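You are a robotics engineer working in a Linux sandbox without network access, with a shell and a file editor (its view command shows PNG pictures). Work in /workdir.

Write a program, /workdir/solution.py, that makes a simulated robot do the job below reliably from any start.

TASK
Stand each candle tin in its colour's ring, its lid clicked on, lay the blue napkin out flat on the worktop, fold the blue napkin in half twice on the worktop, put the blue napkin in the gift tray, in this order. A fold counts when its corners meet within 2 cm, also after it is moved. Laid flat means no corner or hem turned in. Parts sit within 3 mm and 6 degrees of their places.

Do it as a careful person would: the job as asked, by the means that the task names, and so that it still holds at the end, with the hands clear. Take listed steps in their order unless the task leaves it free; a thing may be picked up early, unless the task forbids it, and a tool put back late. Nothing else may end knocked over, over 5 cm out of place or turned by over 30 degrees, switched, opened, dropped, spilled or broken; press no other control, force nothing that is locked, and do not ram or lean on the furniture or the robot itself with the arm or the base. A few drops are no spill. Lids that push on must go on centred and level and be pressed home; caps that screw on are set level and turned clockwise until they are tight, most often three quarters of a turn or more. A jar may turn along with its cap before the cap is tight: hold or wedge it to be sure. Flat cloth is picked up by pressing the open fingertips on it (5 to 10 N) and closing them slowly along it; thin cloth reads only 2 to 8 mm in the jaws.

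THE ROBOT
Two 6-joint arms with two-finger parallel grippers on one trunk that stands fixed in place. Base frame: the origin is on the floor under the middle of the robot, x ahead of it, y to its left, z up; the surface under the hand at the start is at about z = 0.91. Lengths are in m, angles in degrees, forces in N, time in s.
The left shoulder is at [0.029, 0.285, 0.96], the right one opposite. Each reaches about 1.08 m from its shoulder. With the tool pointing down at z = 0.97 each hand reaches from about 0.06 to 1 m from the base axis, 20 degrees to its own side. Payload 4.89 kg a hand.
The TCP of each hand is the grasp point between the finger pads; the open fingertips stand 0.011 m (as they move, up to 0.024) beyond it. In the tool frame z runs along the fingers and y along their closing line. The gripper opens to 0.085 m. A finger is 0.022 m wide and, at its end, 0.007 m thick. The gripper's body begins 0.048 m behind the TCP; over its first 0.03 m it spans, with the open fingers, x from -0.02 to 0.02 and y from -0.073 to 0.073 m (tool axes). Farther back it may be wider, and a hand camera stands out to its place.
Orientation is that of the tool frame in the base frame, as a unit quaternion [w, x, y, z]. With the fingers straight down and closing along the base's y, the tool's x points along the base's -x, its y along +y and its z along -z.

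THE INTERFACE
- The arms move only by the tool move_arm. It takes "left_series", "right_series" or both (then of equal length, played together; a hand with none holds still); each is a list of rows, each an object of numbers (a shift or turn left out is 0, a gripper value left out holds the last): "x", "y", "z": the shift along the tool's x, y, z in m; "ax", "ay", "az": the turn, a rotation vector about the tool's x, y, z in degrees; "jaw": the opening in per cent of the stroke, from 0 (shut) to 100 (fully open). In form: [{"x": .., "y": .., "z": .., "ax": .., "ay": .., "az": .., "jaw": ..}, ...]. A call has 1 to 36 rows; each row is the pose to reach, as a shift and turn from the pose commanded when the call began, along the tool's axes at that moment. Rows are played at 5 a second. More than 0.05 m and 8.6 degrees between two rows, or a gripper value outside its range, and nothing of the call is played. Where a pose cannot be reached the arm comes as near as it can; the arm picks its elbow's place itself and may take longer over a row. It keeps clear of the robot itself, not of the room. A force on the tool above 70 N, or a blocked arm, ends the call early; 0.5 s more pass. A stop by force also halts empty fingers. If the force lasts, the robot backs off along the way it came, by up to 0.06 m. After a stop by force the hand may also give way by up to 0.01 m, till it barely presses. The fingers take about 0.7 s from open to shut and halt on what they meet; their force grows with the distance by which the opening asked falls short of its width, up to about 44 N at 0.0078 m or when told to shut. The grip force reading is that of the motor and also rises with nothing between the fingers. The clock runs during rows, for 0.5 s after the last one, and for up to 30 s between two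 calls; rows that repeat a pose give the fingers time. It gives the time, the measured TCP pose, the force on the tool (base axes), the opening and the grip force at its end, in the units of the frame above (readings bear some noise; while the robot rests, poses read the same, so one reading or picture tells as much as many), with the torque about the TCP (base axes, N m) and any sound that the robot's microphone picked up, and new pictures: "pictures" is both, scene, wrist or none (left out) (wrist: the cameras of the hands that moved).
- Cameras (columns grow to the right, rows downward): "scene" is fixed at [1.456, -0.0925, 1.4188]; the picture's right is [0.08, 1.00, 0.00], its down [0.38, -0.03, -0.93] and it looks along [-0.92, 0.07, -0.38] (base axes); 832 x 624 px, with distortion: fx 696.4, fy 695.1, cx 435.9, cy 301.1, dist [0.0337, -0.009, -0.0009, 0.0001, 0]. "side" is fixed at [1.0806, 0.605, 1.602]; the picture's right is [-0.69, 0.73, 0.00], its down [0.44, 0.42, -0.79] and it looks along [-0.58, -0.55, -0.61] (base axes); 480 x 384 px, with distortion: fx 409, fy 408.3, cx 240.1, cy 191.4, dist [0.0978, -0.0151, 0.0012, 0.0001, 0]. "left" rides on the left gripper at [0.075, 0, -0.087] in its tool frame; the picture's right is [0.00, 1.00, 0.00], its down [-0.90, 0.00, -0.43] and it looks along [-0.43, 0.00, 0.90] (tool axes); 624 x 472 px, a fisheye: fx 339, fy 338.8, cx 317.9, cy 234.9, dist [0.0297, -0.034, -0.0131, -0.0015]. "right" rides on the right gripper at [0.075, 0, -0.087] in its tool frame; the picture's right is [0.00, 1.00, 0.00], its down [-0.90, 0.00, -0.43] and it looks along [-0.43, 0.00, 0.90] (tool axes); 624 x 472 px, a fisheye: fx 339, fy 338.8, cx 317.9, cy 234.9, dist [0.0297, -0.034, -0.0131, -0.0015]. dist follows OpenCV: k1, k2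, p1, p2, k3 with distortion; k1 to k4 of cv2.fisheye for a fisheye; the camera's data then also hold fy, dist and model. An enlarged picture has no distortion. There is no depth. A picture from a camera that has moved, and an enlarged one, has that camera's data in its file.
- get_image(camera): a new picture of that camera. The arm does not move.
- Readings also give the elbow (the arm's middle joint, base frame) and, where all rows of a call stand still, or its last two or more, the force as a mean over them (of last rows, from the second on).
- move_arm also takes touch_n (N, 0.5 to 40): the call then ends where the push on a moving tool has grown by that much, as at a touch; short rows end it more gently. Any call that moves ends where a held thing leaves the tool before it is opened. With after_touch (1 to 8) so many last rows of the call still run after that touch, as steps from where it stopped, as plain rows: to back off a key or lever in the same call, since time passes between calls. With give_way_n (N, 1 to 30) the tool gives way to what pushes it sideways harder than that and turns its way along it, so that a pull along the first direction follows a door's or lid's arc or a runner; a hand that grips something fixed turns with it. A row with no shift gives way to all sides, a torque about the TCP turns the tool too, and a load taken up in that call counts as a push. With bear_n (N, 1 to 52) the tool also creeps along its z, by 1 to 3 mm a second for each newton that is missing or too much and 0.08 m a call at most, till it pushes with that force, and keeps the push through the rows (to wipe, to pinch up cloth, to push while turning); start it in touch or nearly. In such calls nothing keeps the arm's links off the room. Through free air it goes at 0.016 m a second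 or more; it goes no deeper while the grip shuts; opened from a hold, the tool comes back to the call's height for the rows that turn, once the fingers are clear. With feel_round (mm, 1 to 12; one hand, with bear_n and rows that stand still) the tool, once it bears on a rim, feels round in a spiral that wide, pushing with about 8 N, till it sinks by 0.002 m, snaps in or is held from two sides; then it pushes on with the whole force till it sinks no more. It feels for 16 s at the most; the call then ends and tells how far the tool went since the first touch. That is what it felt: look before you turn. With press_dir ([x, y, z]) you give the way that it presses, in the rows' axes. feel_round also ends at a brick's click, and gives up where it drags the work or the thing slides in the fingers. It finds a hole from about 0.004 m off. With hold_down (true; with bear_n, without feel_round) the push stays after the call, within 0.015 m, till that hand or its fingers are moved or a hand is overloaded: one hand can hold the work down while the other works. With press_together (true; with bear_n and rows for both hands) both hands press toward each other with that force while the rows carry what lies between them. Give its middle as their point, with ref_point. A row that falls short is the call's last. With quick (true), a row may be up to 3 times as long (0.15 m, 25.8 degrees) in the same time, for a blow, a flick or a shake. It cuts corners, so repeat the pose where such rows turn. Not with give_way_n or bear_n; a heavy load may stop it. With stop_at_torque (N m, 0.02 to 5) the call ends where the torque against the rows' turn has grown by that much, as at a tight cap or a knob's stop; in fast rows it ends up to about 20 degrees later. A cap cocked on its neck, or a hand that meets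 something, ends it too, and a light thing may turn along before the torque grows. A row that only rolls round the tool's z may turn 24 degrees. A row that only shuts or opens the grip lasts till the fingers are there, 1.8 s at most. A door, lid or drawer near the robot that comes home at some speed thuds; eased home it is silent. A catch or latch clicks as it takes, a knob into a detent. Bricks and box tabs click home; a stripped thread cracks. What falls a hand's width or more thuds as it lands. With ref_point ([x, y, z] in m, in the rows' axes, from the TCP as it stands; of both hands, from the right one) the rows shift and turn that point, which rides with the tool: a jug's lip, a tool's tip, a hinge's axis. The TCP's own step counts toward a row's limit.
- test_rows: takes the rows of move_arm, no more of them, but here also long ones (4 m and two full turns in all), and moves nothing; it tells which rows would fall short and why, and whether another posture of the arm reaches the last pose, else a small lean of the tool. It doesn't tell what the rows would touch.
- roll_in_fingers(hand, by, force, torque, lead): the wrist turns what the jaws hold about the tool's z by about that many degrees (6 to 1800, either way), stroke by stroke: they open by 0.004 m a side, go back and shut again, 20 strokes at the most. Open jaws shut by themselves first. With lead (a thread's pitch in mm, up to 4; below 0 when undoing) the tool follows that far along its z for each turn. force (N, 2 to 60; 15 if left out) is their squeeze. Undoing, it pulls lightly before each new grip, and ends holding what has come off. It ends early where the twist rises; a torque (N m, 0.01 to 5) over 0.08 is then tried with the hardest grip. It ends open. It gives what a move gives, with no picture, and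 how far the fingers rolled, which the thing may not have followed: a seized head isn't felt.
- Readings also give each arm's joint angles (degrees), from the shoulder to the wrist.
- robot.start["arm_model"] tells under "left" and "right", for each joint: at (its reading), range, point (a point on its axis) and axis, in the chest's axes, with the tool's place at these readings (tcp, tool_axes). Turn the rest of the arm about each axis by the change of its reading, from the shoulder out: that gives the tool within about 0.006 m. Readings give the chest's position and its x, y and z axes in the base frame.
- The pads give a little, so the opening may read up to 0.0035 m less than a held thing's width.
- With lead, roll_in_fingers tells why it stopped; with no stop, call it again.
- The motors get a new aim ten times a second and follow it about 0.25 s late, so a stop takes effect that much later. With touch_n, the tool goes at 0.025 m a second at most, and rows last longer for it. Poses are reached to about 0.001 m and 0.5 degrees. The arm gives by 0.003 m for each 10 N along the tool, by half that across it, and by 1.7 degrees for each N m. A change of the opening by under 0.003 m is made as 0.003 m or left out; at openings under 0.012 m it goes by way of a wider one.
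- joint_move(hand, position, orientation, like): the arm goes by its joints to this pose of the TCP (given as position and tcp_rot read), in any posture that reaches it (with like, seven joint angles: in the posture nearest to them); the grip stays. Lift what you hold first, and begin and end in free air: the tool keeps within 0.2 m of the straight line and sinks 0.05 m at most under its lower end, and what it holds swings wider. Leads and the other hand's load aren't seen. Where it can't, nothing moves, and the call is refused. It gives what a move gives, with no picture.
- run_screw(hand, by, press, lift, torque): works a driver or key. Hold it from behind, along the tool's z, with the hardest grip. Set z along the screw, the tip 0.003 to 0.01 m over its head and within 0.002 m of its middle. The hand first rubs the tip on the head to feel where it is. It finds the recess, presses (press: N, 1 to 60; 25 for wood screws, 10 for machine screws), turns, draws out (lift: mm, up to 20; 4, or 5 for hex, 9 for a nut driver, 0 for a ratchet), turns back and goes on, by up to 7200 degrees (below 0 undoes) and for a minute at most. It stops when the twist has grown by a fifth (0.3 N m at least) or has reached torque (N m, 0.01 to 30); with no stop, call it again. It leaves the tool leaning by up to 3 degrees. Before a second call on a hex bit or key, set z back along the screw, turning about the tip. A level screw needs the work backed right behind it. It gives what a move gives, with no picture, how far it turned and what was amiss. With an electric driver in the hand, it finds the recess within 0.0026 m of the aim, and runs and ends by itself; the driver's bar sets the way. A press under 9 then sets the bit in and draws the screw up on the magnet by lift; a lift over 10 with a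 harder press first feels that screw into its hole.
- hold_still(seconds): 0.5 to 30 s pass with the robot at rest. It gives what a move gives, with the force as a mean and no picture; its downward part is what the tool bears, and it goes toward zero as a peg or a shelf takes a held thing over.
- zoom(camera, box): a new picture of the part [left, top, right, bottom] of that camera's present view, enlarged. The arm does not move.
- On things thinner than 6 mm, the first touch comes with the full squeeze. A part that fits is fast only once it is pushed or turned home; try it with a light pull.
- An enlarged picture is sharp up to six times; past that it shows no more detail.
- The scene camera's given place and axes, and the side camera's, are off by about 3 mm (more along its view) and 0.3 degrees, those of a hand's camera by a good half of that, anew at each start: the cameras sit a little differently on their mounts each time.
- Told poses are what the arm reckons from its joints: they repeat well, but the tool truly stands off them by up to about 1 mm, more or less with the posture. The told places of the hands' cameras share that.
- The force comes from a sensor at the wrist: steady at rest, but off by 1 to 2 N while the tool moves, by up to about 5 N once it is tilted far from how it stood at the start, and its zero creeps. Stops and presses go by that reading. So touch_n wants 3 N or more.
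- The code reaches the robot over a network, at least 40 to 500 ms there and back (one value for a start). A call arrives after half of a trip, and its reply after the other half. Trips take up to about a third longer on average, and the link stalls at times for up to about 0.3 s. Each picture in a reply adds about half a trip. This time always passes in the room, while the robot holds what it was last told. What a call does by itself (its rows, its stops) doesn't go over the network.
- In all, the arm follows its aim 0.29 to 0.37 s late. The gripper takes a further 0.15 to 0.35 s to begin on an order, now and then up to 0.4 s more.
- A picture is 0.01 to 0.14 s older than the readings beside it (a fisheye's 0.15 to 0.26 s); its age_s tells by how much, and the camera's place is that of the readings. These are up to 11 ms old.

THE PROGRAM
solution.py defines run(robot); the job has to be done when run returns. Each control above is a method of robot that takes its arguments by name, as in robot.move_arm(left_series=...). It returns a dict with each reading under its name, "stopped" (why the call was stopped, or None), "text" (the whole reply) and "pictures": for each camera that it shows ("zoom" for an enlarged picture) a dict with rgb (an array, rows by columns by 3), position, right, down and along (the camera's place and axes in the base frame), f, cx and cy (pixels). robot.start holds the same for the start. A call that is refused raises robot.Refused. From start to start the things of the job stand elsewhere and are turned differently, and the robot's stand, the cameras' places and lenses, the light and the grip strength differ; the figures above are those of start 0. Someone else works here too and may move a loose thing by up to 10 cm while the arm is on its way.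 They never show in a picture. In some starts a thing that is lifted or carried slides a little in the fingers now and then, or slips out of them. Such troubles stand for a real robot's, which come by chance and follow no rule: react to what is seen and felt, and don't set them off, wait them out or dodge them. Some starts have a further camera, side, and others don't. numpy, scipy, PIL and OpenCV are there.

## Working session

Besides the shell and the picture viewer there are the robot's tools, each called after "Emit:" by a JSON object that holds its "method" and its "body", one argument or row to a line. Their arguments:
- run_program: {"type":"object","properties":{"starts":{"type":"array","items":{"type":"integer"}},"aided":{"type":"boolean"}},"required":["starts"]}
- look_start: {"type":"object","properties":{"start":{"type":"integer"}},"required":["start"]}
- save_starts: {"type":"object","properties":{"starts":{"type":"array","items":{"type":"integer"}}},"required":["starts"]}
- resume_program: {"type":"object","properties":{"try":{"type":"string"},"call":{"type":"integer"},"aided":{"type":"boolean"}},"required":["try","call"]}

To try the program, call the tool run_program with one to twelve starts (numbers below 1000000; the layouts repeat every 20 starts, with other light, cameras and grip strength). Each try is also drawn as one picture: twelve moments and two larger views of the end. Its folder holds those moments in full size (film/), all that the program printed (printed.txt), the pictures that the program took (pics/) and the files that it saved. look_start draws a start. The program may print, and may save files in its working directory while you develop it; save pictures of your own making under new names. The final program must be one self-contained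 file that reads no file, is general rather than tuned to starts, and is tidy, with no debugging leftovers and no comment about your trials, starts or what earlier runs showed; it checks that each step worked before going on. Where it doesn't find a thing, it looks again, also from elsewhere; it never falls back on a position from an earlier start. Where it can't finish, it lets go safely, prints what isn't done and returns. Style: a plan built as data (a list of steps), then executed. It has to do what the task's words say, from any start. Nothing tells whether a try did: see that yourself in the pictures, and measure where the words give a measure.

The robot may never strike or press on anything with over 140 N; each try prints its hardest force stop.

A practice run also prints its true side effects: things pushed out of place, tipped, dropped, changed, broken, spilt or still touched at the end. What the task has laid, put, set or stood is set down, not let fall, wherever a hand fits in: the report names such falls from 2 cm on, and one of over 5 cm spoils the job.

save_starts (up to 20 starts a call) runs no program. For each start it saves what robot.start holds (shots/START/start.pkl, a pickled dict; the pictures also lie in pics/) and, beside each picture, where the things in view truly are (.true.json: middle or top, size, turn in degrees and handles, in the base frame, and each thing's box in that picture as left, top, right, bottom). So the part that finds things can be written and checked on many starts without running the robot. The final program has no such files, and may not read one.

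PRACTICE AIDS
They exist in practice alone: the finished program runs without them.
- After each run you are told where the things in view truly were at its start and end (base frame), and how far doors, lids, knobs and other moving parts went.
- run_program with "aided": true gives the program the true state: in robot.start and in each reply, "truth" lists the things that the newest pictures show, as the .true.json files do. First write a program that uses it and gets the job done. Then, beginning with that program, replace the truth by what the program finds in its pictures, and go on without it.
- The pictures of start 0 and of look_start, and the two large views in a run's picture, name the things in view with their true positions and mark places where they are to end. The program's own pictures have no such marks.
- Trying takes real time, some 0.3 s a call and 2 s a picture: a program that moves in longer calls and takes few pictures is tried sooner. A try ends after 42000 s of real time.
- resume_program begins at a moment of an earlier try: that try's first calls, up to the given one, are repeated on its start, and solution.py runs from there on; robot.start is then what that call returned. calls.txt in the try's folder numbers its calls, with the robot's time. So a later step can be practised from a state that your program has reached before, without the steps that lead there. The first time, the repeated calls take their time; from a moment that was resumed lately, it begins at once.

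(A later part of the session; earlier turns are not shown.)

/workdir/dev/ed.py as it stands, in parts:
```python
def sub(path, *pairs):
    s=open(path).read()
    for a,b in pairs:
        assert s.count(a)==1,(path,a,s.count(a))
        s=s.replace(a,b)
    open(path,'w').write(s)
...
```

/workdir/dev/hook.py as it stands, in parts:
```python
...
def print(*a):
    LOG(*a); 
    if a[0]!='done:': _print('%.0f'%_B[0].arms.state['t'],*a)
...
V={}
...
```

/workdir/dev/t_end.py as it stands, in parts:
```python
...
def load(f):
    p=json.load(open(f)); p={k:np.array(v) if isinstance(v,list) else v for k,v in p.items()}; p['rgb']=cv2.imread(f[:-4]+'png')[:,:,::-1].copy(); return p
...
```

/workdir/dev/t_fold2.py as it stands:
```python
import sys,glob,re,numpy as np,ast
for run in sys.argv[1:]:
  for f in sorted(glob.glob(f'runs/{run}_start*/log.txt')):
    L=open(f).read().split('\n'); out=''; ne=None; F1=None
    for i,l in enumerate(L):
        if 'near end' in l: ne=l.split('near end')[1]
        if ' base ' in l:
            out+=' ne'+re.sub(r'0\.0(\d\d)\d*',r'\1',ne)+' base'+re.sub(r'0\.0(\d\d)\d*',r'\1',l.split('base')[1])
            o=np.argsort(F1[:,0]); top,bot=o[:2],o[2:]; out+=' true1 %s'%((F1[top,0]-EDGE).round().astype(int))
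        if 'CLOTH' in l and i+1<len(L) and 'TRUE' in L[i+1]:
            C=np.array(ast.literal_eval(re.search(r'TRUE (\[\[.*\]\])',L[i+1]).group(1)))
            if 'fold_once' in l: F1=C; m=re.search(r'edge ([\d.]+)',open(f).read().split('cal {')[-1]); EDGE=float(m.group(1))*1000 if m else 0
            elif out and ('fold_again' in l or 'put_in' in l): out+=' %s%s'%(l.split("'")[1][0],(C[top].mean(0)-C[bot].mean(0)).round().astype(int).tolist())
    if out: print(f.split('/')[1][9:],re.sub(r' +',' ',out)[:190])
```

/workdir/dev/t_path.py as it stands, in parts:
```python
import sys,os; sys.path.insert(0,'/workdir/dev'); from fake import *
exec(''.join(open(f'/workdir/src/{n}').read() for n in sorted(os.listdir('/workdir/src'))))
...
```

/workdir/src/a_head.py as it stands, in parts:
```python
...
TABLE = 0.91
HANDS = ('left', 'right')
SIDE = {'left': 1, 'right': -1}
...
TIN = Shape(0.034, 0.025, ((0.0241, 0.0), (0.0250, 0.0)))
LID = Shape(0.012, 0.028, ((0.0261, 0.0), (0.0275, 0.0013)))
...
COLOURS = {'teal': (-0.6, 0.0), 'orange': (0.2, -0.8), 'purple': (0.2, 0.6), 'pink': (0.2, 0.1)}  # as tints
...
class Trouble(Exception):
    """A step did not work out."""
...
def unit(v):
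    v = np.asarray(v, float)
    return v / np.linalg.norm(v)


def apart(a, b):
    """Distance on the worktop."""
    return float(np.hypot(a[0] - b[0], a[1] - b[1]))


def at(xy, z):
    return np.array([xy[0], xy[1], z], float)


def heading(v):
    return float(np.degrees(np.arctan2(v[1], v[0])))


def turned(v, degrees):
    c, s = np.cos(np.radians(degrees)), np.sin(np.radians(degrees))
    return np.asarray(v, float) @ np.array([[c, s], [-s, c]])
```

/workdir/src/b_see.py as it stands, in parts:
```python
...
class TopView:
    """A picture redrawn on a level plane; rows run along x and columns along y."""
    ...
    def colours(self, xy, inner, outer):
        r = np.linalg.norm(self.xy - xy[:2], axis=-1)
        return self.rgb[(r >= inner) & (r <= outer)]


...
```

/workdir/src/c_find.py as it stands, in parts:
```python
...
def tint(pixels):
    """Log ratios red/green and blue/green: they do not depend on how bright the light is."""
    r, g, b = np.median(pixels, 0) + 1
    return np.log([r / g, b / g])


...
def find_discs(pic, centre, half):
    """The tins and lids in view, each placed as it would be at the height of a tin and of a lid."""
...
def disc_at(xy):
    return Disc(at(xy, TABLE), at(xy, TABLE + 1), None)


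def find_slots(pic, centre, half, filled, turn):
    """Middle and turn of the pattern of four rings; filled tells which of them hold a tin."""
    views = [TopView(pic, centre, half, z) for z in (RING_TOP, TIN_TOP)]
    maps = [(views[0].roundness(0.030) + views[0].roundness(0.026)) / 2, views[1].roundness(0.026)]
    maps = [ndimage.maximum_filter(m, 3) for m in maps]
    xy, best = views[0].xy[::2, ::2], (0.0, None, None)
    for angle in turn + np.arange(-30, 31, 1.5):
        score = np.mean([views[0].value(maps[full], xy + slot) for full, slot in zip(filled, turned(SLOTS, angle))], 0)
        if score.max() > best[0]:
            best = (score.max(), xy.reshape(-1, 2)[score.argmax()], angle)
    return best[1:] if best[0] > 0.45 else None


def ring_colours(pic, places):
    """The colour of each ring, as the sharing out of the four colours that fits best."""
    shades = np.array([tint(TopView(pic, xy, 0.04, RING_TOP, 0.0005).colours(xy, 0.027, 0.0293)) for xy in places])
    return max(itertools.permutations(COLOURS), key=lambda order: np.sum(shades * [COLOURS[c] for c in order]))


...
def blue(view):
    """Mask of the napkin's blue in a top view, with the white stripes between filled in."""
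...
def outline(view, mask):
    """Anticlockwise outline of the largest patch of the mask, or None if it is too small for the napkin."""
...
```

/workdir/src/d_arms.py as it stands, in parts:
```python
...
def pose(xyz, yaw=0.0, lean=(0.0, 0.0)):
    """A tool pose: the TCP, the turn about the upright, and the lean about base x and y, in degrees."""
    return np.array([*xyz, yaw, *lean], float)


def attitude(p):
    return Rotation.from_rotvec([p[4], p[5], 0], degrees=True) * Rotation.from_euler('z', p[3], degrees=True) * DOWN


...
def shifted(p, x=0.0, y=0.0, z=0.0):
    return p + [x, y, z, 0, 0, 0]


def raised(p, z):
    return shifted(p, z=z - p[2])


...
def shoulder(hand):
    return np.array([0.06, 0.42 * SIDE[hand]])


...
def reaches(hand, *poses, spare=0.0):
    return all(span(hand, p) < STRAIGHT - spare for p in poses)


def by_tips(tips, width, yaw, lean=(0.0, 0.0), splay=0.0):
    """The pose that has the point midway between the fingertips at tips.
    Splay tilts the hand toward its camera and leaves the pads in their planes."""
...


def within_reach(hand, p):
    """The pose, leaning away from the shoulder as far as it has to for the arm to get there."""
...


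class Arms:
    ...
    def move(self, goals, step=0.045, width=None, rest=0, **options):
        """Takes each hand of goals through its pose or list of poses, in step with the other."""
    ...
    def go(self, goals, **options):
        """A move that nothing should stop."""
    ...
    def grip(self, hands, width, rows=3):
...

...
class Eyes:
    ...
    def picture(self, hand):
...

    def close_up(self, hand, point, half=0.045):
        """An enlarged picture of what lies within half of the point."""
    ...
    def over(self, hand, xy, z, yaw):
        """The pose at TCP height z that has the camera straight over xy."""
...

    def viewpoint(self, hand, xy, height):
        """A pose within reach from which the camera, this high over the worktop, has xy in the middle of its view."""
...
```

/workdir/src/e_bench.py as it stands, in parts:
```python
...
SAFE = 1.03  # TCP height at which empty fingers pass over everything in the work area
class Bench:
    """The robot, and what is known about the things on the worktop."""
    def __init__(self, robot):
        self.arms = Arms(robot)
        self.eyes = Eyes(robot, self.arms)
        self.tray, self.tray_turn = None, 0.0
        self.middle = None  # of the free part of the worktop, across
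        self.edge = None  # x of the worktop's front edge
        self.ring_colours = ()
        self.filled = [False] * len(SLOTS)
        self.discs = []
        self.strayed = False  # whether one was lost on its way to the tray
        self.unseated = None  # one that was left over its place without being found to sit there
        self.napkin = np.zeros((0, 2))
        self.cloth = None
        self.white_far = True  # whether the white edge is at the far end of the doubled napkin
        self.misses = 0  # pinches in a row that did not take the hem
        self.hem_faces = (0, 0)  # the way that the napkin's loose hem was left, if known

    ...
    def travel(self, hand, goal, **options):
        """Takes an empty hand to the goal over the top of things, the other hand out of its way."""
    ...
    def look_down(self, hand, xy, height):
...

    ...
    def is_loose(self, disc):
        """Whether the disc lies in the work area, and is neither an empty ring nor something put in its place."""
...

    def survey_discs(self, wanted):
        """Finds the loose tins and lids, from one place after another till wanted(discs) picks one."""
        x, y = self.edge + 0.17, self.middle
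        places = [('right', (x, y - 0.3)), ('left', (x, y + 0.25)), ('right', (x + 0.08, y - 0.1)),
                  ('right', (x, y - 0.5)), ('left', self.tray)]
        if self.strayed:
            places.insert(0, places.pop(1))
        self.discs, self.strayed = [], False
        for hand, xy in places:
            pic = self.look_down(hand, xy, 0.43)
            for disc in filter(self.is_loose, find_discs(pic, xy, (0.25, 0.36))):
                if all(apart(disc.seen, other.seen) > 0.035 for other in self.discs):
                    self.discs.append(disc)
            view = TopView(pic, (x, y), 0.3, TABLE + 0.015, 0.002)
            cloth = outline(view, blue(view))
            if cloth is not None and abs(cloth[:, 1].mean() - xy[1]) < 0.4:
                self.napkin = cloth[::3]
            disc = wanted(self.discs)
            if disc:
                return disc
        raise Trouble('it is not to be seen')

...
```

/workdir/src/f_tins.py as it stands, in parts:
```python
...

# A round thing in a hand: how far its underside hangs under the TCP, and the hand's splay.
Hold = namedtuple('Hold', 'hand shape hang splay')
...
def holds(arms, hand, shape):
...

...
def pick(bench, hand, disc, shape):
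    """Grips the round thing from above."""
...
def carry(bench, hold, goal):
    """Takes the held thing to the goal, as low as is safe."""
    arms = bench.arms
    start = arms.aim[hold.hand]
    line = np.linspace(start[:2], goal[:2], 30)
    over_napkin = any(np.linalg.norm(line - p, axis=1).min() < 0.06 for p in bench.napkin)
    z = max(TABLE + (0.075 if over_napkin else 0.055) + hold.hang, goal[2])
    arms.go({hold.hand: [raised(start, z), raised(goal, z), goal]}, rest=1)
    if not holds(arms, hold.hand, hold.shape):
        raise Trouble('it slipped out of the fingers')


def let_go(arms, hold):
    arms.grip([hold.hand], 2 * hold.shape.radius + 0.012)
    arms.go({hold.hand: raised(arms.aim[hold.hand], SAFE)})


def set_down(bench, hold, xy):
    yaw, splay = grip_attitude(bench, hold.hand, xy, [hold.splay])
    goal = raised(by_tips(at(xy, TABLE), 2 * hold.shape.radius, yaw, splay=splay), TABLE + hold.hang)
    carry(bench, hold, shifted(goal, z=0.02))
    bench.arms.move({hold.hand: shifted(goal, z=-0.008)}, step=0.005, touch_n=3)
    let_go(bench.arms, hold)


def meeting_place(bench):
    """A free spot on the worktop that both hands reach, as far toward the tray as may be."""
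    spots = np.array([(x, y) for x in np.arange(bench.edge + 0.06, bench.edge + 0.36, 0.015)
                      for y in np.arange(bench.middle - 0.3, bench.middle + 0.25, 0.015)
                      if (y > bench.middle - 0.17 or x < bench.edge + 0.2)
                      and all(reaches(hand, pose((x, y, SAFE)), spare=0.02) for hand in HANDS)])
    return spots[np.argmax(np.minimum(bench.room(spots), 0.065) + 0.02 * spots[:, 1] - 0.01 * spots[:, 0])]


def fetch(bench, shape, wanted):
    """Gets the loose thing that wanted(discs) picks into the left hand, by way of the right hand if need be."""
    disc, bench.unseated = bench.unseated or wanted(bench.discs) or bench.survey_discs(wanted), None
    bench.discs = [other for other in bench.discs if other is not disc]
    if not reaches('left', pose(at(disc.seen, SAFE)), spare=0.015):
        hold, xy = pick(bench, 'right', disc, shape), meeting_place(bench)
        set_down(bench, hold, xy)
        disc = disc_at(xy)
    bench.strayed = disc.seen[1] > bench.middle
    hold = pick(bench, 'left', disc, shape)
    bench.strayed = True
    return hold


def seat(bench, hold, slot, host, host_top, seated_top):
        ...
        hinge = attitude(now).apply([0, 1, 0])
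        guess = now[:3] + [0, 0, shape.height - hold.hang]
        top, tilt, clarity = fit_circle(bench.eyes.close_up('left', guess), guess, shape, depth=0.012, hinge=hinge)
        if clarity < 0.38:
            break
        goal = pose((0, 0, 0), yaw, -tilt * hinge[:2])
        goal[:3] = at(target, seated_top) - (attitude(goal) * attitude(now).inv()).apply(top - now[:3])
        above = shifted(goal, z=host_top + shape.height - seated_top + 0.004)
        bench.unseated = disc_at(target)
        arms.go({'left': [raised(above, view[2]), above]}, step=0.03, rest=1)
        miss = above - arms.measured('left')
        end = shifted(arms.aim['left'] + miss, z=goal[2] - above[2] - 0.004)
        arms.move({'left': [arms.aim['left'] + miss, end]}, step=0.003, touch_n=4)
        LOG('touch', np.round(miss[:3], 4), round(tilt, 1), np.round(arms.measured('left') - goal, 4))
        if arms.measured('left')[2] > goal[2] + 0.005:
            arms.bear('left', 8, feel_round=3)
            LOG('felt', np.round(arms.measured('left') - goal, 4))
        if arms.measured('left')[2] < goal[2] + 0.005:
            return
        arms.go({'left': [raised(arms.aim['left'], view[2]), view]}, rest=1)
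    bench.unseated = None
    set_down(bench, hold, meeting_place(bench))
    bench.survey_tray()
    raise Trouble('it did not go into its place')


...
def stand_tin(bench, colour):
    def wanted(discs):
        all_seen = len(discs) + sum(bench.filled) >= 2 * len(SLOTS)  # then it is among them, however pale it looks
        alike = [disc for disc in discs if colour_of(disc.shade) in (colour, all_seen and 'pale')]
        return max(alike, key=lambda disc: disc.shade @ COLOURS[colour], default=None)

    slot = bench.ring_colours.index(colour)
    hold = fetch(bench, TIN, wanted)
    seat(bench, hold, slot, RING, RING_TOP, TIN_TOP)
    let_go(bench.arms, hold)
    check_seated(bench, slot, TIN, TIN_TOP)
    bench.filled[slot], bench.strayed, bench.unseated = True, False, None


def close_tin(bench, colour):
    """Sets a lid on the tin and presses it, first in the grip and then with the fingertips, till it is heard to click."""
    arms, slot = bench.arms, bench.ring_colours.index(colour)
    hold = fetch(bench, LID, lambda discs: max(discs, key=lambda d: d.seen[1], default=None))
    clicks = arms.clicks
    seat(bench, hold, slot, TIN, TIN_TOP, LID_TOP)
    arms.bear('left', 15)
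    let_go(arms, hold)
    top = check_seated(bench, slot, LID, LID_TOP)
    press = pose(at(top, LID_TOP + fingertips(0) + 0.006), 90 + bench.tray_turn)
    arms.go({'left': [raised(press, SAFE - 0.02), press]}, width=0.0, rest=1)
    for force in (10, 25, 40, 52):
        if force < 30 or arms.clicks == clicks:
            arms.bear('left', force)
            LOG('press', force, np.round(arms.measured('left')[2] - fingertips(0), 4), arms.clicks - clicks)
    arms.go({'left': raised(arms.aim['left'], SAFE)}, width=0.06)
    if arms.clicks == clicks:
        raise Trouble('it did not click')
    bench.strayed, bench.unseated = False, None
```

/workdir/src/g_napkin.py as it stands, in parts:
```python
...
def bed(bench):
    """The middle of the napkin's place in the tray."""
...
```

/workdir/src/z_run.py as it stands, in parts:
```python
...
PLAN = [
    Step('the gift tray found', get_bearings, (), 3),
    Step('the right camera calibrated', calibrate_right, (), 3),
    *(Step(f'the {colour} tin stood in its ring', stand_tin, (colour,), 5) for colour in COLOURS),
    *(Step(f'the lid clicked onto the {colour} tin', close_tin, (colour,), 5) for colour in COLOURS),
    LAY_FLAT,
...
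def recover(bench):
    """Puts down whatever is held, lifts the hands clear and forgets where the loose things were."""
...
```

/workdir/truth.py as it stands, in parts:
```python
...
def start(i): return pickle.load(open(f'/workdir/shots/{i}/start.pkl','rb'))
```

View /workdir/v/t.jpg

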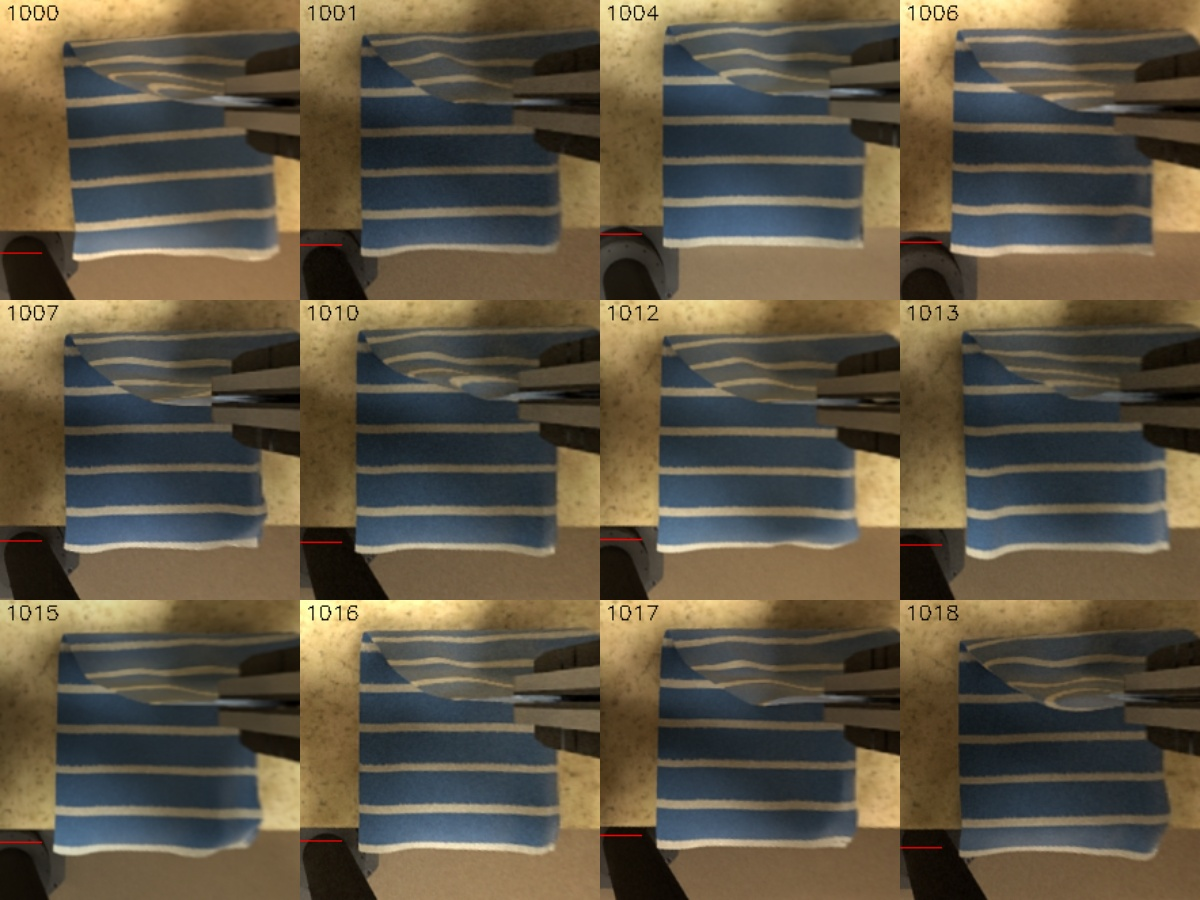

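```bash
cd /workdir
cat dev/e11.py; cat mk.sh; cat dev/ed.py; python3 - <<'E'
import cv2,numpy as np,pickle,glob
src=''.join(open(f'/workdir/src/{n}.py').read() for n in ('a_head','b_see','c_find')); exec(src)
def q(r,n):
    p=pickle.load(open(f'runs/{r}/q%03d.pkl'%n,'rb')); p['rgb']=cv2.imdecode(p['png'],1); return p
p=q('027_start295',15); v=TopView(p,(.65,.35),(.2,.3),.95)
t=cv2.GaussianBlur(v.rgb,(0,0),1)+1; red,blue_=np.log(t[...,0]/t[...,1]),np.log(t[...,2]/t[...,1])
a=v.rgb[::-1,::-1,::-1].astype(np.uint8)
b=np.dstack([np.clip(128+blue_*100,0,255)]*3)[::-1,::-1].astype(np.uint8); c=np.dstack([np.clip(128+red*150,0,255)]*3)[::-1,::-1].astype(np.uint8)
for xy in ((.698,.203),(.698,.222),(.65,.25),(.6,.05)): print(xy,tint(v.colours(np.array(xy),0,.005)).round(2))
p=q('027_start295',18); d=cv2.resize(p['rgb'][:,:,::-1],(601,401))
print('end face',tint(p['rgb'][330:390,250:380].reshape(-1,3)).round(2),'label',tint(p['rgb'][470:520,190:240].reshape(-1,3)).round(2),'tray',tint(p['rgb'][300:500,520:600].reshape(-1,3)).round(2))
z=[]
for n in (9,13,14,10):
    p=q('027_start295',n); z.append(cv2.resize(p['rgb'][:,:,::-1],(300,200)))
cv2.imwrite('v/t.jpg',np.vstack([np.hstack([a,b]),np.hstack([c,np.pad(np.vstack([np.hstack(z[:2]),np.hstack(z[2:])]),((0,1),(0,1),(0,0)))])]))
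E
grep -h discs runs/027_start2{80,82,83,85}/log.txt | grep -o '\(orange\|teal\|pink\|purple\)([^)]*)\[[^]]*\]' | sed 's/(.*)//' | sort | uniq | awk '{printf "%s ",$0}' | cut -c1-700
```

```text
# drop experiment: only observe
_carry=carry
def carry(bench,hold,goal):
    where=V.pop('drop',None) if hold.hand=='left' else None
    if where is None: return _carry(bench,hold,goal)
    arms=bench.arms; start=arms.aim['left']; z=max(TABLE+.075+hold.hang,goal[2])
    arms.go({'left':raised(start,z)})
    a,b=raised(start,z),raised(goal,z); n=int(np.linalg.norm((b-a)[:3])/.045)+1; n=max(n,int(abs(b[3]-a[3])/8)+1)
    rows=[a+(b-a)*(i+1)/n for i in range(n)]
    y=(bench.middle+.02)+where[1] if where[0]=='heap' else goal[1]+where[1]
    k=int(np.argmin([abs(r[1]-y) for r in rows]))
    arms.play({'left':[(r,None if i<k else 2*hold.shape.radius+.01) for i,r in enumerate(rows[:k+3])]})
    arms.robot.hold_still(seconds=1)
    xy=rows[k][:2]; bench.travel('left',bench.eyes.viewpoint('left',xy,.25),width=STROKE)
    r=arms.robot.get_image(camera='left'); V['n']=V.get('n',0)+1
    cv2.imwrite('d%d.jpg'%V['n'],r['pictures']['left']['rgb'][:330,120:510,::-1])
    near=min([t for t in r['truth'] if 'tin' in t['name'] and (('lid' in t['name'])==(hold.shape is LID))],key=lambda t:apart(t.get('centre',t.get('middle')),xy))
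    LOG('DROP',where,np.round(xy,3),near['name'],near['centre'],near['tilt'])
    raise Trouble('dropped')
_seat=seat
def seat(bench,hold,slot,host,host_top,seated_top):
    if not V.pop('miss',0): return _seat(bench,hold,slot,host,host_top,seated_top)
    xy=bench.slots()[slot]; a=np.random.uniform(0,360); g=pose(at(xy+turned([.007,0],a),host_top+.004+hold.hang),90)
    carry(bench,hold,raised(g,LID_TOP+.014+hold.hang)); bench.arms.go({'left':g}); bench.unseated=disc_at(xy); LOG('DROP miss'); raise Trouble('dropped')
def run(robot):
    global _SCENE
    b=Bench(robot); rng=np.random.default_rng(int(abs(robot.start['pictures']['left']['f'])*1000))
    for i,s in enumerate(PLAN[:10]):
        if i in (5,7,8,9): V['drop']=('heap',rng.uniform(-.07,.03)) if i in (8,9) else ('tray',rng.uniform(-.1,0.03))
        if i in (3,6): V['miss']=True
        if i>=6 and not b.filled[b.ring_colours.index(s.arguments[0])]: continue
        for n in range(4):
            try: s.action(b,*s.arguments); LOG('done:',s.outcome); break
            except Trouble as t: LOG('trouble',s.outcome,t); recover(b)
    LOG('cal real',round(_time.time()-_T0))
cat src/[a-g]_*.py src/z_run.py dev/hook.py $@ > solution.py && python -c "import solution"
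def sub(path, *pairs):
    s=open(path).read()
    for a,b in pairs:
        assert s.count(a)==1,(path,a,s.count(a))
        s=s.replace(a,b)
    open(path,'w').write(s)
def between(path, start, end, new):
    s=open(path).read(); i=s.index(start); j=s.index(end,i) if end else len(s)
    open(path,'w').write(s[:i]+new+s[j:])
(0.698, 0.203) [ 0.46 -0.86]
(0.698, 0.222) [ 0.11 -0.27]
(0.65, 0.25) [ 0.23 -0.43]
(0.6, 0.05) [-0.13  0.12]
end face [ 0.46 -1.16] label [ 0.58 -1.53] tray [ 0.41 -0.84]
orange[0.21,-0.69] orange[0.30,-0.67] orange[0.31,-0.82] orange[0.40,-0.83] pink[0.32,-0.09] pink[0.35,-0.09] pink[0.39,-0.07] pink[0.41,-0.11] pink[0.42,-0.08] purple[0.34,0.47] purple[0.37,0.42] purple[0.38,0.41] purple[0.39,0.43] teal[-0.52,-0.12] teal[-0.54,-0.12] teal[-0.57,-0.09] teal[-0.57,-0.14] 
```

View /workdir/v/t.jpg

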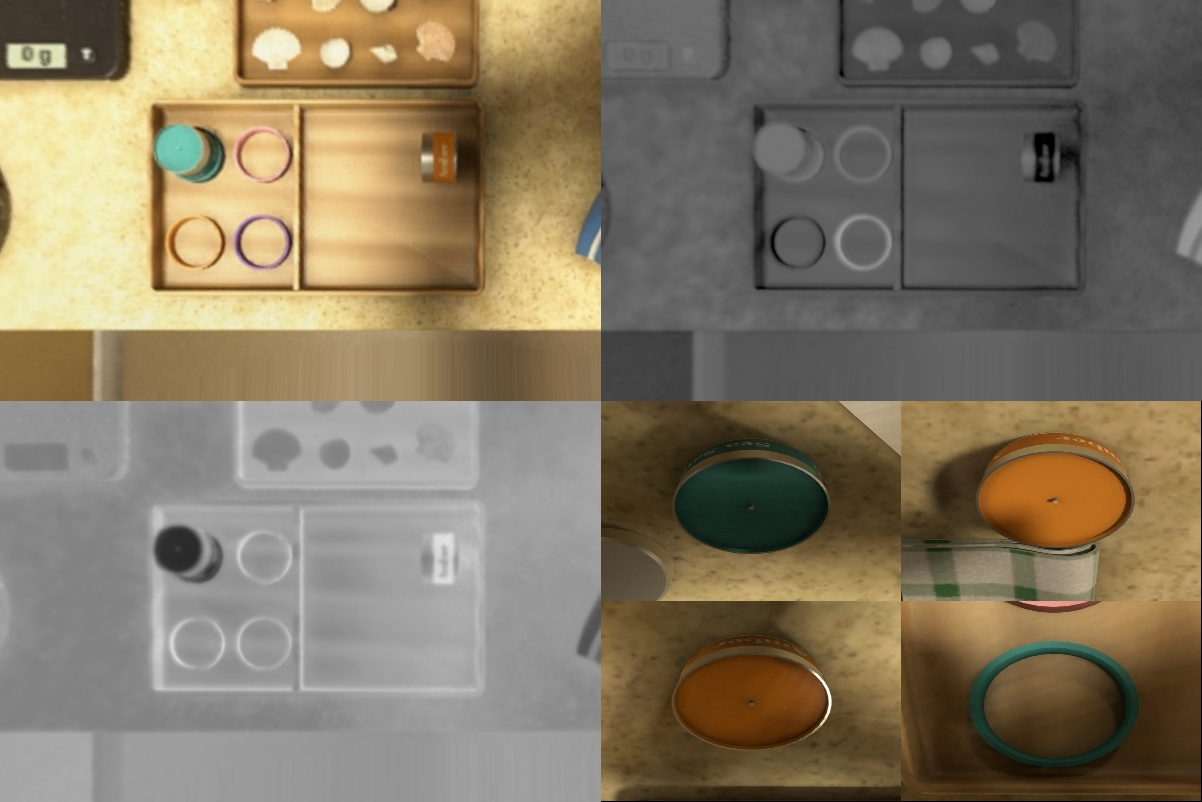

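```bash
cd /workdir; mkdir -p dev/src028 && cp src/*.py dev/src028/; python3 - <<'E'
import sys; sys.path.insert(0,'dev')
from ed import *
sub('src/c_find.py',('''def find_slots(pic''','''def find_tipped(pic, centre, half, colour, step):
    """A tin of this colour on its side, told by the oblong of its label: the label's middle,
    and the way to the open end, which has a band of bare metal. None if there is no such tin."""
    view = TopView(pic, centre, half, TABLE + 0.045, step)
    tone = np.log(view.rgb + 20)
    strength = np.float32((tone[..., ::2] - tone[..., 1:2]) @ unit(COLOURS[colour]))
    n = round(0.035 / step)
    offsets = step * np.stack(np.mgrid[-n:n + 1, -n:n + 1], -1)

    def mean(angle, middle, size):
        inside = np.all(np.abs(turned(offsets, -angle) - middle) < np.divide(size, 2), -1)
        return cv2.filter2D(strength, -1, inside / inside.sum())

    def contrast(angle):
        around = [mean(angle, (0.014 * way, 0), (0.006, 0.04)) for way in (-1, 1)]
        around += [mean(angle, (0, 0.027 * way), (0.018, 0.006)) for way in (-1, 1)]
        return (mean(angle, (0, 0), (0.019, 0.044)) - (np.max(around, 0) + np.mean(around, 0)) / 2) * view.seen

    scores = np.array([contrast(angle) for angle in range(0, 180, 5)])
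    k, i, j = np.unravel_index(scores.argmax(), scores.shape)
    xy, axis = view.xy[i, j], turned([1, 0], 5 * k)

    def change(way):
        band, beyond = (view.colours(xy + run * way * axis, 0, 0.004) for run in (0.016, 0.029))
        return np.linalg.norm(tint(band) - tint(beyond))

    LOG('  tipped', np.round(xy, 3), 5 * k, round(scores.max(), 2), round(change(1), 2), round(change(-1), 2))
    return (xy, axis * max((-1, 1), key=change)) if scores.max() > 0.12 else None


def find_slots(pic'''))
sub('src/e_bench.py',('''        self.strayed = False  # whether one was lost on its way to the tray
        self.unseated = None  # one that was left over its place without being found to sit there
''','''        self.last_held = None  # the hand and the place at which the one now being dealt with was last held
        self.next_up = None  # one that was left at a known spot and is to be taken from there
'''),
('''        if self.strayed:
            places.insert(0, places.pop(1))
        self.discs, self.strayed = [], False
        for hand, xy in places:
            pic = self.look_down(hand, xy, 0.43)
            for disc in filter(self.is_loose, find_discs(pic, xy, (0.25, 0.36))):
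                if all(apart(disc.seen, other.seen) > 0.035 for other in self.discs):
                    self.discs.append(disc)
            view = TopView(pic, (x, y), 0.3, TABLE + 0.015, 0.002)
            cloth = outline(view, blue(view))
            if cloth is not None and abs(cloth[:, 1].mean() - xy[1]) < 0.4:
                self.napkin = cloth[::3]
            disc = wanted(self.discs)
''','''        self.discs = []
        for hand, xy in [self.last_held] + places if self.last_held else places:
            self.look_over(hand, xy)
            disc = wanted(self.discs)
'''),
('''    def survey_discs(self''','''    def look_over(self, hand, xy):
        """Notes where the loose things round xy are, and gives the picture."""
        pic = self.look_down(hand, xy, 0.43)
        for disc in filter(self.is_loose, find_discs(pic, xy, (0.25, 0.36))):
            if all(apart(disc.seen, other.seen) > 0.035 for other in self.discs):
                self.discs.append(disc)
        view = TopView(pic, (self.edge + 0.17, self.middle), 0.3, TABLE + 0.015, 0.002)
        cloth = outline(view, blue(view))
        if cloth is not None and abs(cloth[:, 1].mean() - xy[1]) < 0.4:
            self.napkin = cloth[::3]
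        return pic

    def survey_discs(self'''))
sub('src/f_tins.py',('''    arms.go({hold.hand: [raised(start, z), raised(goal, z), goal]}, rest=1)
    if not''','''    try:
        arms.go({hold.hand: [raised(start, z), raised(goal, z), goal]}, rest=1)
    finally:
        bench.last_held = hold.hand, arms.aim[hold.hand][:2]
    if not'''),
('''    disc, bench.unseated = bench.unseated or wanted(bench.discs) or bench.survey_discs(wanted), None
''','''    disc, bench.next_up = bench.next_up or wanted(bench.discs) or bench.survey_discs(wanted), None
'''),
('''    bench.strayed = disc.seen[1] > bench.middle
    hold = pick(bench, 'left', disc, shape)
    bench.strayed = True
    return hold
''','''    return pick(bench, 'left', disc, shape)
'''),
("        bench.unseated = disc_at(target)","        bench.next_up = disc_at(target)"),
("    bench.unseated = None\n    set_down","    bench.next_up = None\n    set_down"),
("    bench.filled[slot], bench.strayed, bench.unseated = True, False, None","    bench.filled[slot], bench.last_held, bench.next_up = True, None, None"),
("    bench.strayed, bench.unseated = False, None","    bench.last_held = bench.next_up = None"),
('''    slot = bench.ring_colours.index(colour)
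    hold = fetch(bench, TIN, wanted)''','''    if bench.last_held and not bench.next_up:
        right_if_tipped(bench, colour)
    slot = bench.ring_colours.index(colour)
    hold = fetch(bench, TIN, wanted)'''),
('''def meeting_place(bench):
    """A free spot on the worktop that both hands reach, as far toward the tray as may be."""
    spots = np.array([(x, y) for x in np.arange(bench.edge + 0.06, bench.edge + 0.36, 0.015)
                      for y in np.arange(bench.middle - 0.3, bench.middle + 0.25, 0.015)
                      if (y > bench.middle - 0.17 or x < bench.edge + 0.2)
                      and all(reaches(hand, pose((x, y, SAFE)), spare=0.02) for hand in HANDS)])
    return spots[np.argmax(np.minimum(bench.room(spots), 0.065) + 0.02 * spots[:, 1] - 0.01 * spots[:, 0])]
''','''def shared_spots(bench, step):
    """Spots on the worktop that both hands reach."""
    return np.array([(x, y) for x in np.arange(bench.edge + 0.06, bench.edge + 0.36, step)
                     for y in np.arange(bench.middle - 0.3, bench.middle + 0.25, step)
                     if (y > bench.middle - 0.17 or x < bench.edge + 0.2)
                     and all(reaches(hand, pose((x, y, SAFE)), spare=0.02) for hand in HANDS)])


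def meeting_place(bench):
    """A free spot that both hands reach, as far toward the tray as may be."""
    spots = shared_spots(bench, 0.015)
    return spots[np.argmax(np.minimum(bench.room(spots), 0.065) + 0.02 * spots[:, 1] - 0.01 * spots[:, 0])]


def stand_up(bench, hand):
    """Gives the tin that lies in the hand a quarter turn, and stands it where there is room for the flat hand behind it."""
    arms, here, choices = bench.arms, bench.arms.aim[hand], []
    for xy, turn in itertools.product(shared_spots(bench, 0.03), (-140, -110, 110, 140)):
        yaw = heading(xy - shoulder(hand)) + turn
        goal = by_tips(at(xy + turned([-0.007, 0], yaw), TABLE + 0.017), 2 * TIN.radius, yaw, splay=TIPPED - 90)
        room = bench.room(xy + turned([[run, 0] for run in np.arange(0, -0.21, -0.04)], yaw + 180)).min()
        if reaches(hand, goal, shifted(goal, z=0.1), spare=0.02):
            choices.append((min(room, 0.06) - 0.02 * apart(xy, here) - 0.02 * xy[0], xy, goal))
    _, xy, goal = max(choices, key=lambda choice: choice[0])
    LOG('stand up', np.round(xy, 3), np.round(goal, 3), round(_, 3))
    arms.go({hand: [within_reach(hand, raised(here, SAFE + 0.03)), raised(goal, SAFE + 0.03), shifted(goal, z=0.02)]}, step=0.03)
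    arms.move({hand: shifted(goal, z=-0.008)}, step=0.005, touch_n=3)
    let_go(arms, Hold(hand, TIN, 0, 0))
    bench.next_up = disc_at(xy)


def right_if_tipped(bench, colour):
    """Looks whether the tin lies on its side near where it was last held and, if so, stands it up."""
    arms, (hand, xy), opening = bench.arms, bench.last_held, 2 * TIN.radius + 0.014
    found = find_tipped(bench.look_over(hand, xy), xy, 0.2, colour, 0.002)
    if not found or not bench.is_loose(disc_at(found[0])):
        return
    bench.travel(hand, within_reach(hand, bench.eyes.over(hand, found[0], SAFE + 0.05, 90 * SIDE[hand])))
    found = find_tipped(bench.eyes.close_up(hand, at(found[0], TABLE + 0.045), 0.07), found[0], 0.05, colour, 0.001)
    if not found:
        return
    xy, mouth = found
    swing = heading(xy - shoulder(hand))
    yaw = swing + np.clip((heading(mouth) - swing) % 360 - 180, -165, 165)
    goal = by_tips(at(xy + 0.005 * mouth, TABLE + 0.017), 2 * TIN.radius, yaw, splay=TIPPED)
    bench.travel(hand, raised(goal, SAFE), width=opening)
    arms.move({hand: goal}, step=0.01, touch_n=5)
    arms.grip([hand], 2 * TIN.radius - 0.01, rows=4)
    if holds(arms, hand, TIN):
        bench.discs = [disc for disc in bench.discs if apart(disc.seen, xy) > 0.04]
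        stand_up(bench, hand)
    else:
        let_go(arms, Hold(hand, TIN, 0, 0))
'''),
('''# A round thing in a hand''','''TIPPED = 25  # splay of a hand that grips a tin lying on its side

# A round thing in a hand'''))
E
sed -i 's/def let_go(arms, hold):/def let_go(arms, hand, shape):/; s/arms.grip(\[hold.hand\], 2 \* hold.shape.radius + 0.012)/arms.grip([hand], 2 * shape.radius + 0.012)/; s/arms.go({hold.hand: raised(arms.aim\[hold.hand\], SAFE)})/arms.go({hand: raised(arms.aim[hand], SAFE)})/; s/let_go(arms, Hold(hand, TIN, 0, 0))/let_go(arms, hand, TIN)/' src/f_tins.py
python3 - <<'E'
import sys; sys.path.insert(0,'/workdir/dev')
from ed import *
sub('/workdir/src/f_tins.py',("touch_n=3)\n    let_go(bench.arms, hold)","touch_n=3)\n    let_go(bench.arms, hold.hand, hold.shape)"),
("TIN_TOP)\n    let_go(bench.arms, hold)","TIN_TOP)\n    let_go(bench.arms, 'left', TIN)"),("    let_go(arms, hold)\n","    let_go(arms, 'left', LID)\n"))
E
grep -n 'let_go\|strayed\|unseated' src/*.py
python3 - <<'E'
import cv2,numpy as np,pickle,time
LOG=print
src=''.join(open(f'/workdir/src/{n}.py').read() for n in ('a_head','b_see','c_find','d_arms')); exec(src)
def q(r,n):
    p=pickle.load(open(f'/workdir/runs/{r}/q%03d.pkl'%n,'rb')); p['rgb']=cv2.imdecode(p['png'],1); return p
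p=q('027_start295',15); t=time.time()
for c in COLOURS: print(c,find_tipped(p,np.array([.69,.25]),.2,c,.002))
print(time.time()-t)
g=by_tips(at((0,0),.927),.05,0,splay=-65); print(g.round(3),attitude(g).apply([0,0,1]).round(2),attitude(g).apply([1,0,0]).round(2))
g=by_tips(at((0,0),.927),.05,0,splay=25); print(g.round(3),attitude(g).apply([0,0,1]).round(2),attitude(g).apply([1,0,0]).round(2))
E
```

```text
src/f_tins.py:80:def let_go(arms, hand, shape):
src/f_tins.py:90:    let_go(bench.arms, hold.hand, hold.shape)
src/f_tins.py:120:    let_go(arms, hand, TIN)
src/f_tins.py:145:        let_go(arms, hand, TIN)
src/f_tins.py:218:    let_go(bench.arms, 'left', TIN)
src/f_tins.py:230:    let_go(arms, 'left', LID)
  tipped [0.678 0.45 ] 0 0.22 0.02 0.1
teal (array([0.678, 0.45 ]), array([-1., -0.]))
  tipped [0.692 0.208] 85 0.39 0.34 0.1
orange (array([0.692, 0.208]), array([0.08715574, 0.9961947 ]))
  tipped [0.62  0.404] 55 0.21 0.02 0.02
purple (array([0.62 , 0.404]), array([-0.57357644, -0.81915204]))
  tipped [0.608 0.406] 90 0.15 0.08 0.01
pink (array([0.608, 0.406]), array([6.123234e-17, 1.000000e+00]))
2.2146379947662354
[1.90e-02 0.00e+00 9.36e-01 0.00e+00 0.00e+00 6.50e+01] [-0.91  0.   -0.42] [-0.42  0.    0.91]
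[-9.00e-03  0.00e+00  9.46e-01  0.00e+00  0.00e+00 -2.50e+01] [ 0.42  0.   -0.91] [-0.91  0.   -0.42]
```

```bash
cd /workdir; python3 - <<'E'
import sys; sys.path.insert(0,'dev')
from ed import *
sub('src/c_find.py',('''    strength = np.float32((tone[..., ::2] - tone[..., 1:2]) @ unit(COLOURS[colour]))
''','''    shade = tone[..., ::2] - tone[..., 1:2]
    strength = ndimage.median_filter(shade @ unit(COLOURS[colour]), round(0.014 / step))  # without rings and lettering
'''))
sub('src/f_tins.py',("turned([[run, 0] for run in np.arange(0, -0.21, -0.04)], yaw + 180)","turned([[run, 0] for run in np.arange(0, 0.21, 0.04)], yaw)"))
E
cat > dev/e12.py <<'E'

# tip experiment: lay each tin on its side, then let the program recover
_carry=carry
def _tin(arms,xy):
    r=arms.robot.get_image(camera='left')
    return min([t for t in r['truth'] if t['name']=='candle tin'],key=lambda t:apart(t['centre'],xy))
def carry(bench,hold,goal):
    job=V.pop('tip',None) if hold.hand=='left' else None
    if job is None: return _carry(bench,hold,goal)
    arms=bench.arms; where,mouth,hand=job; home=arms.aim['left'][:2].copy()
    xy=bed(bench)+[-.02,0]; yaw=heading(xy-shoulder('left'))-135
    g=by_tips(at(xy,TABLE+.05),.05,yaw,splay=hold.splay-72)
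    arms.go({'left':[raised(arms.aim['left'],1.08),raised(g,1.08)]}); arms.move({'left':g},step=.01,touch_n=4)
    let_go(arms,'left',TIN); arms.go({'left':pose(at(xy,1.08),yaw)}); t=_tin(arms,xy); LOG('LAID',t['centre'],t['tilt'])
    g=by_tips(at(t['centre'],TABLE+.02),.05,yaw); arms.go({'left':raised(g,SAFE)},width=.075); arms.move({'left':g},step=.01,touch_n=5); arms.grip(['left'],.04,rows=4)
    to=bed(bench)+where if where is not None else home; sw=heading(to-shoulder('left')); m=sw+np.clip((mouth-sw+180)%360-180,-165,165)
    e=within_reach('left',pose(at(to,g[2]+.002),m))
    arms.go({'left':[raised(g,1.02),raised(e,1.02),shifted(e,z=.01)]}); arms.move({'left':shifted(e,z=-.008)},step=.005,touch_n=3); let_go(arms,'left',TIN)
    t=_tin(arms,to); LOG('TIPPED',t['centre'],t['tilt'],'mouth',round(m%360)); bench.last_held=hand,to+[.03,-.06]
    raise Trouble('tipped')
_su=stand_up
def stand_up(b,h):
    _su(b,h); b.travel('left',b.eyes.viewpoint('left',b.next_up.seen[:2],.3)); t=_tin(b.arms,b.next_up.seen); LOG('STOOD',t['centre'],t['tilt'])
_ft=find_tipped
def find_tipped(*a): LOG('  q%d'%_N[0],a[3]); return _ft(*a)
def run(robot):
    b=Bench(robot); rng=np.random.default_rng(int(abs(robot.start['pictures']['left']['f'])*1000)); kinds=rng.permutation(4)
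    for i,s in enumerate(PLAN[:6]):
        if i>=2:
            k=kinds[i-2]; V['tip']=(rng.uniform(-.045,.045,2) if k<2 else None,rng.uniform(0,360) if k else rng.uniform(60,120),'right' if k==3 else 'left')
        for n in range(4):
            try: s.action(b,*s.arguments); LOG('done:',s.outcome); break
            except (Trouble,robot.Refused) as t: LOG('trouble',s.outcome,t); recover(b)
        else: b.last_held=b.next_up=None
    LOG('cal real',round(_time.time()-_T0))
E
./mk.sh dev/e12.py; python3 - <<'E'
import cv2,numpy as np,pickle,time
LOG=print
src=''.join(open(f'/workdir/src/{n}.py').read() for n in ('a_head','b_see','c_find','d_arms')); exec(src)
def q(r,n):
    p=pickle.load(open(f'/workdir/runs/{r}/q%03d.pkl'%n,'rb')); p['rgb']=cv2.imdecode(p['png'],1); return p
p=q('027_start295',15); t=time.time()
for c in COLOURS: find_tipped(p,np.array([.69,.25]),.2,c,.002)
E
```

```text
  tipped [0.678 0.45 ] 0 0.18 0.02 0.1
  tipped [0.692 0.206] 90 0.31 0.35 0.0
  tipped [0.8   0.372] 5 0.13 0.42 0.46
  tipped [0.616 0.406] 65 0.08 0.24 0.01
```

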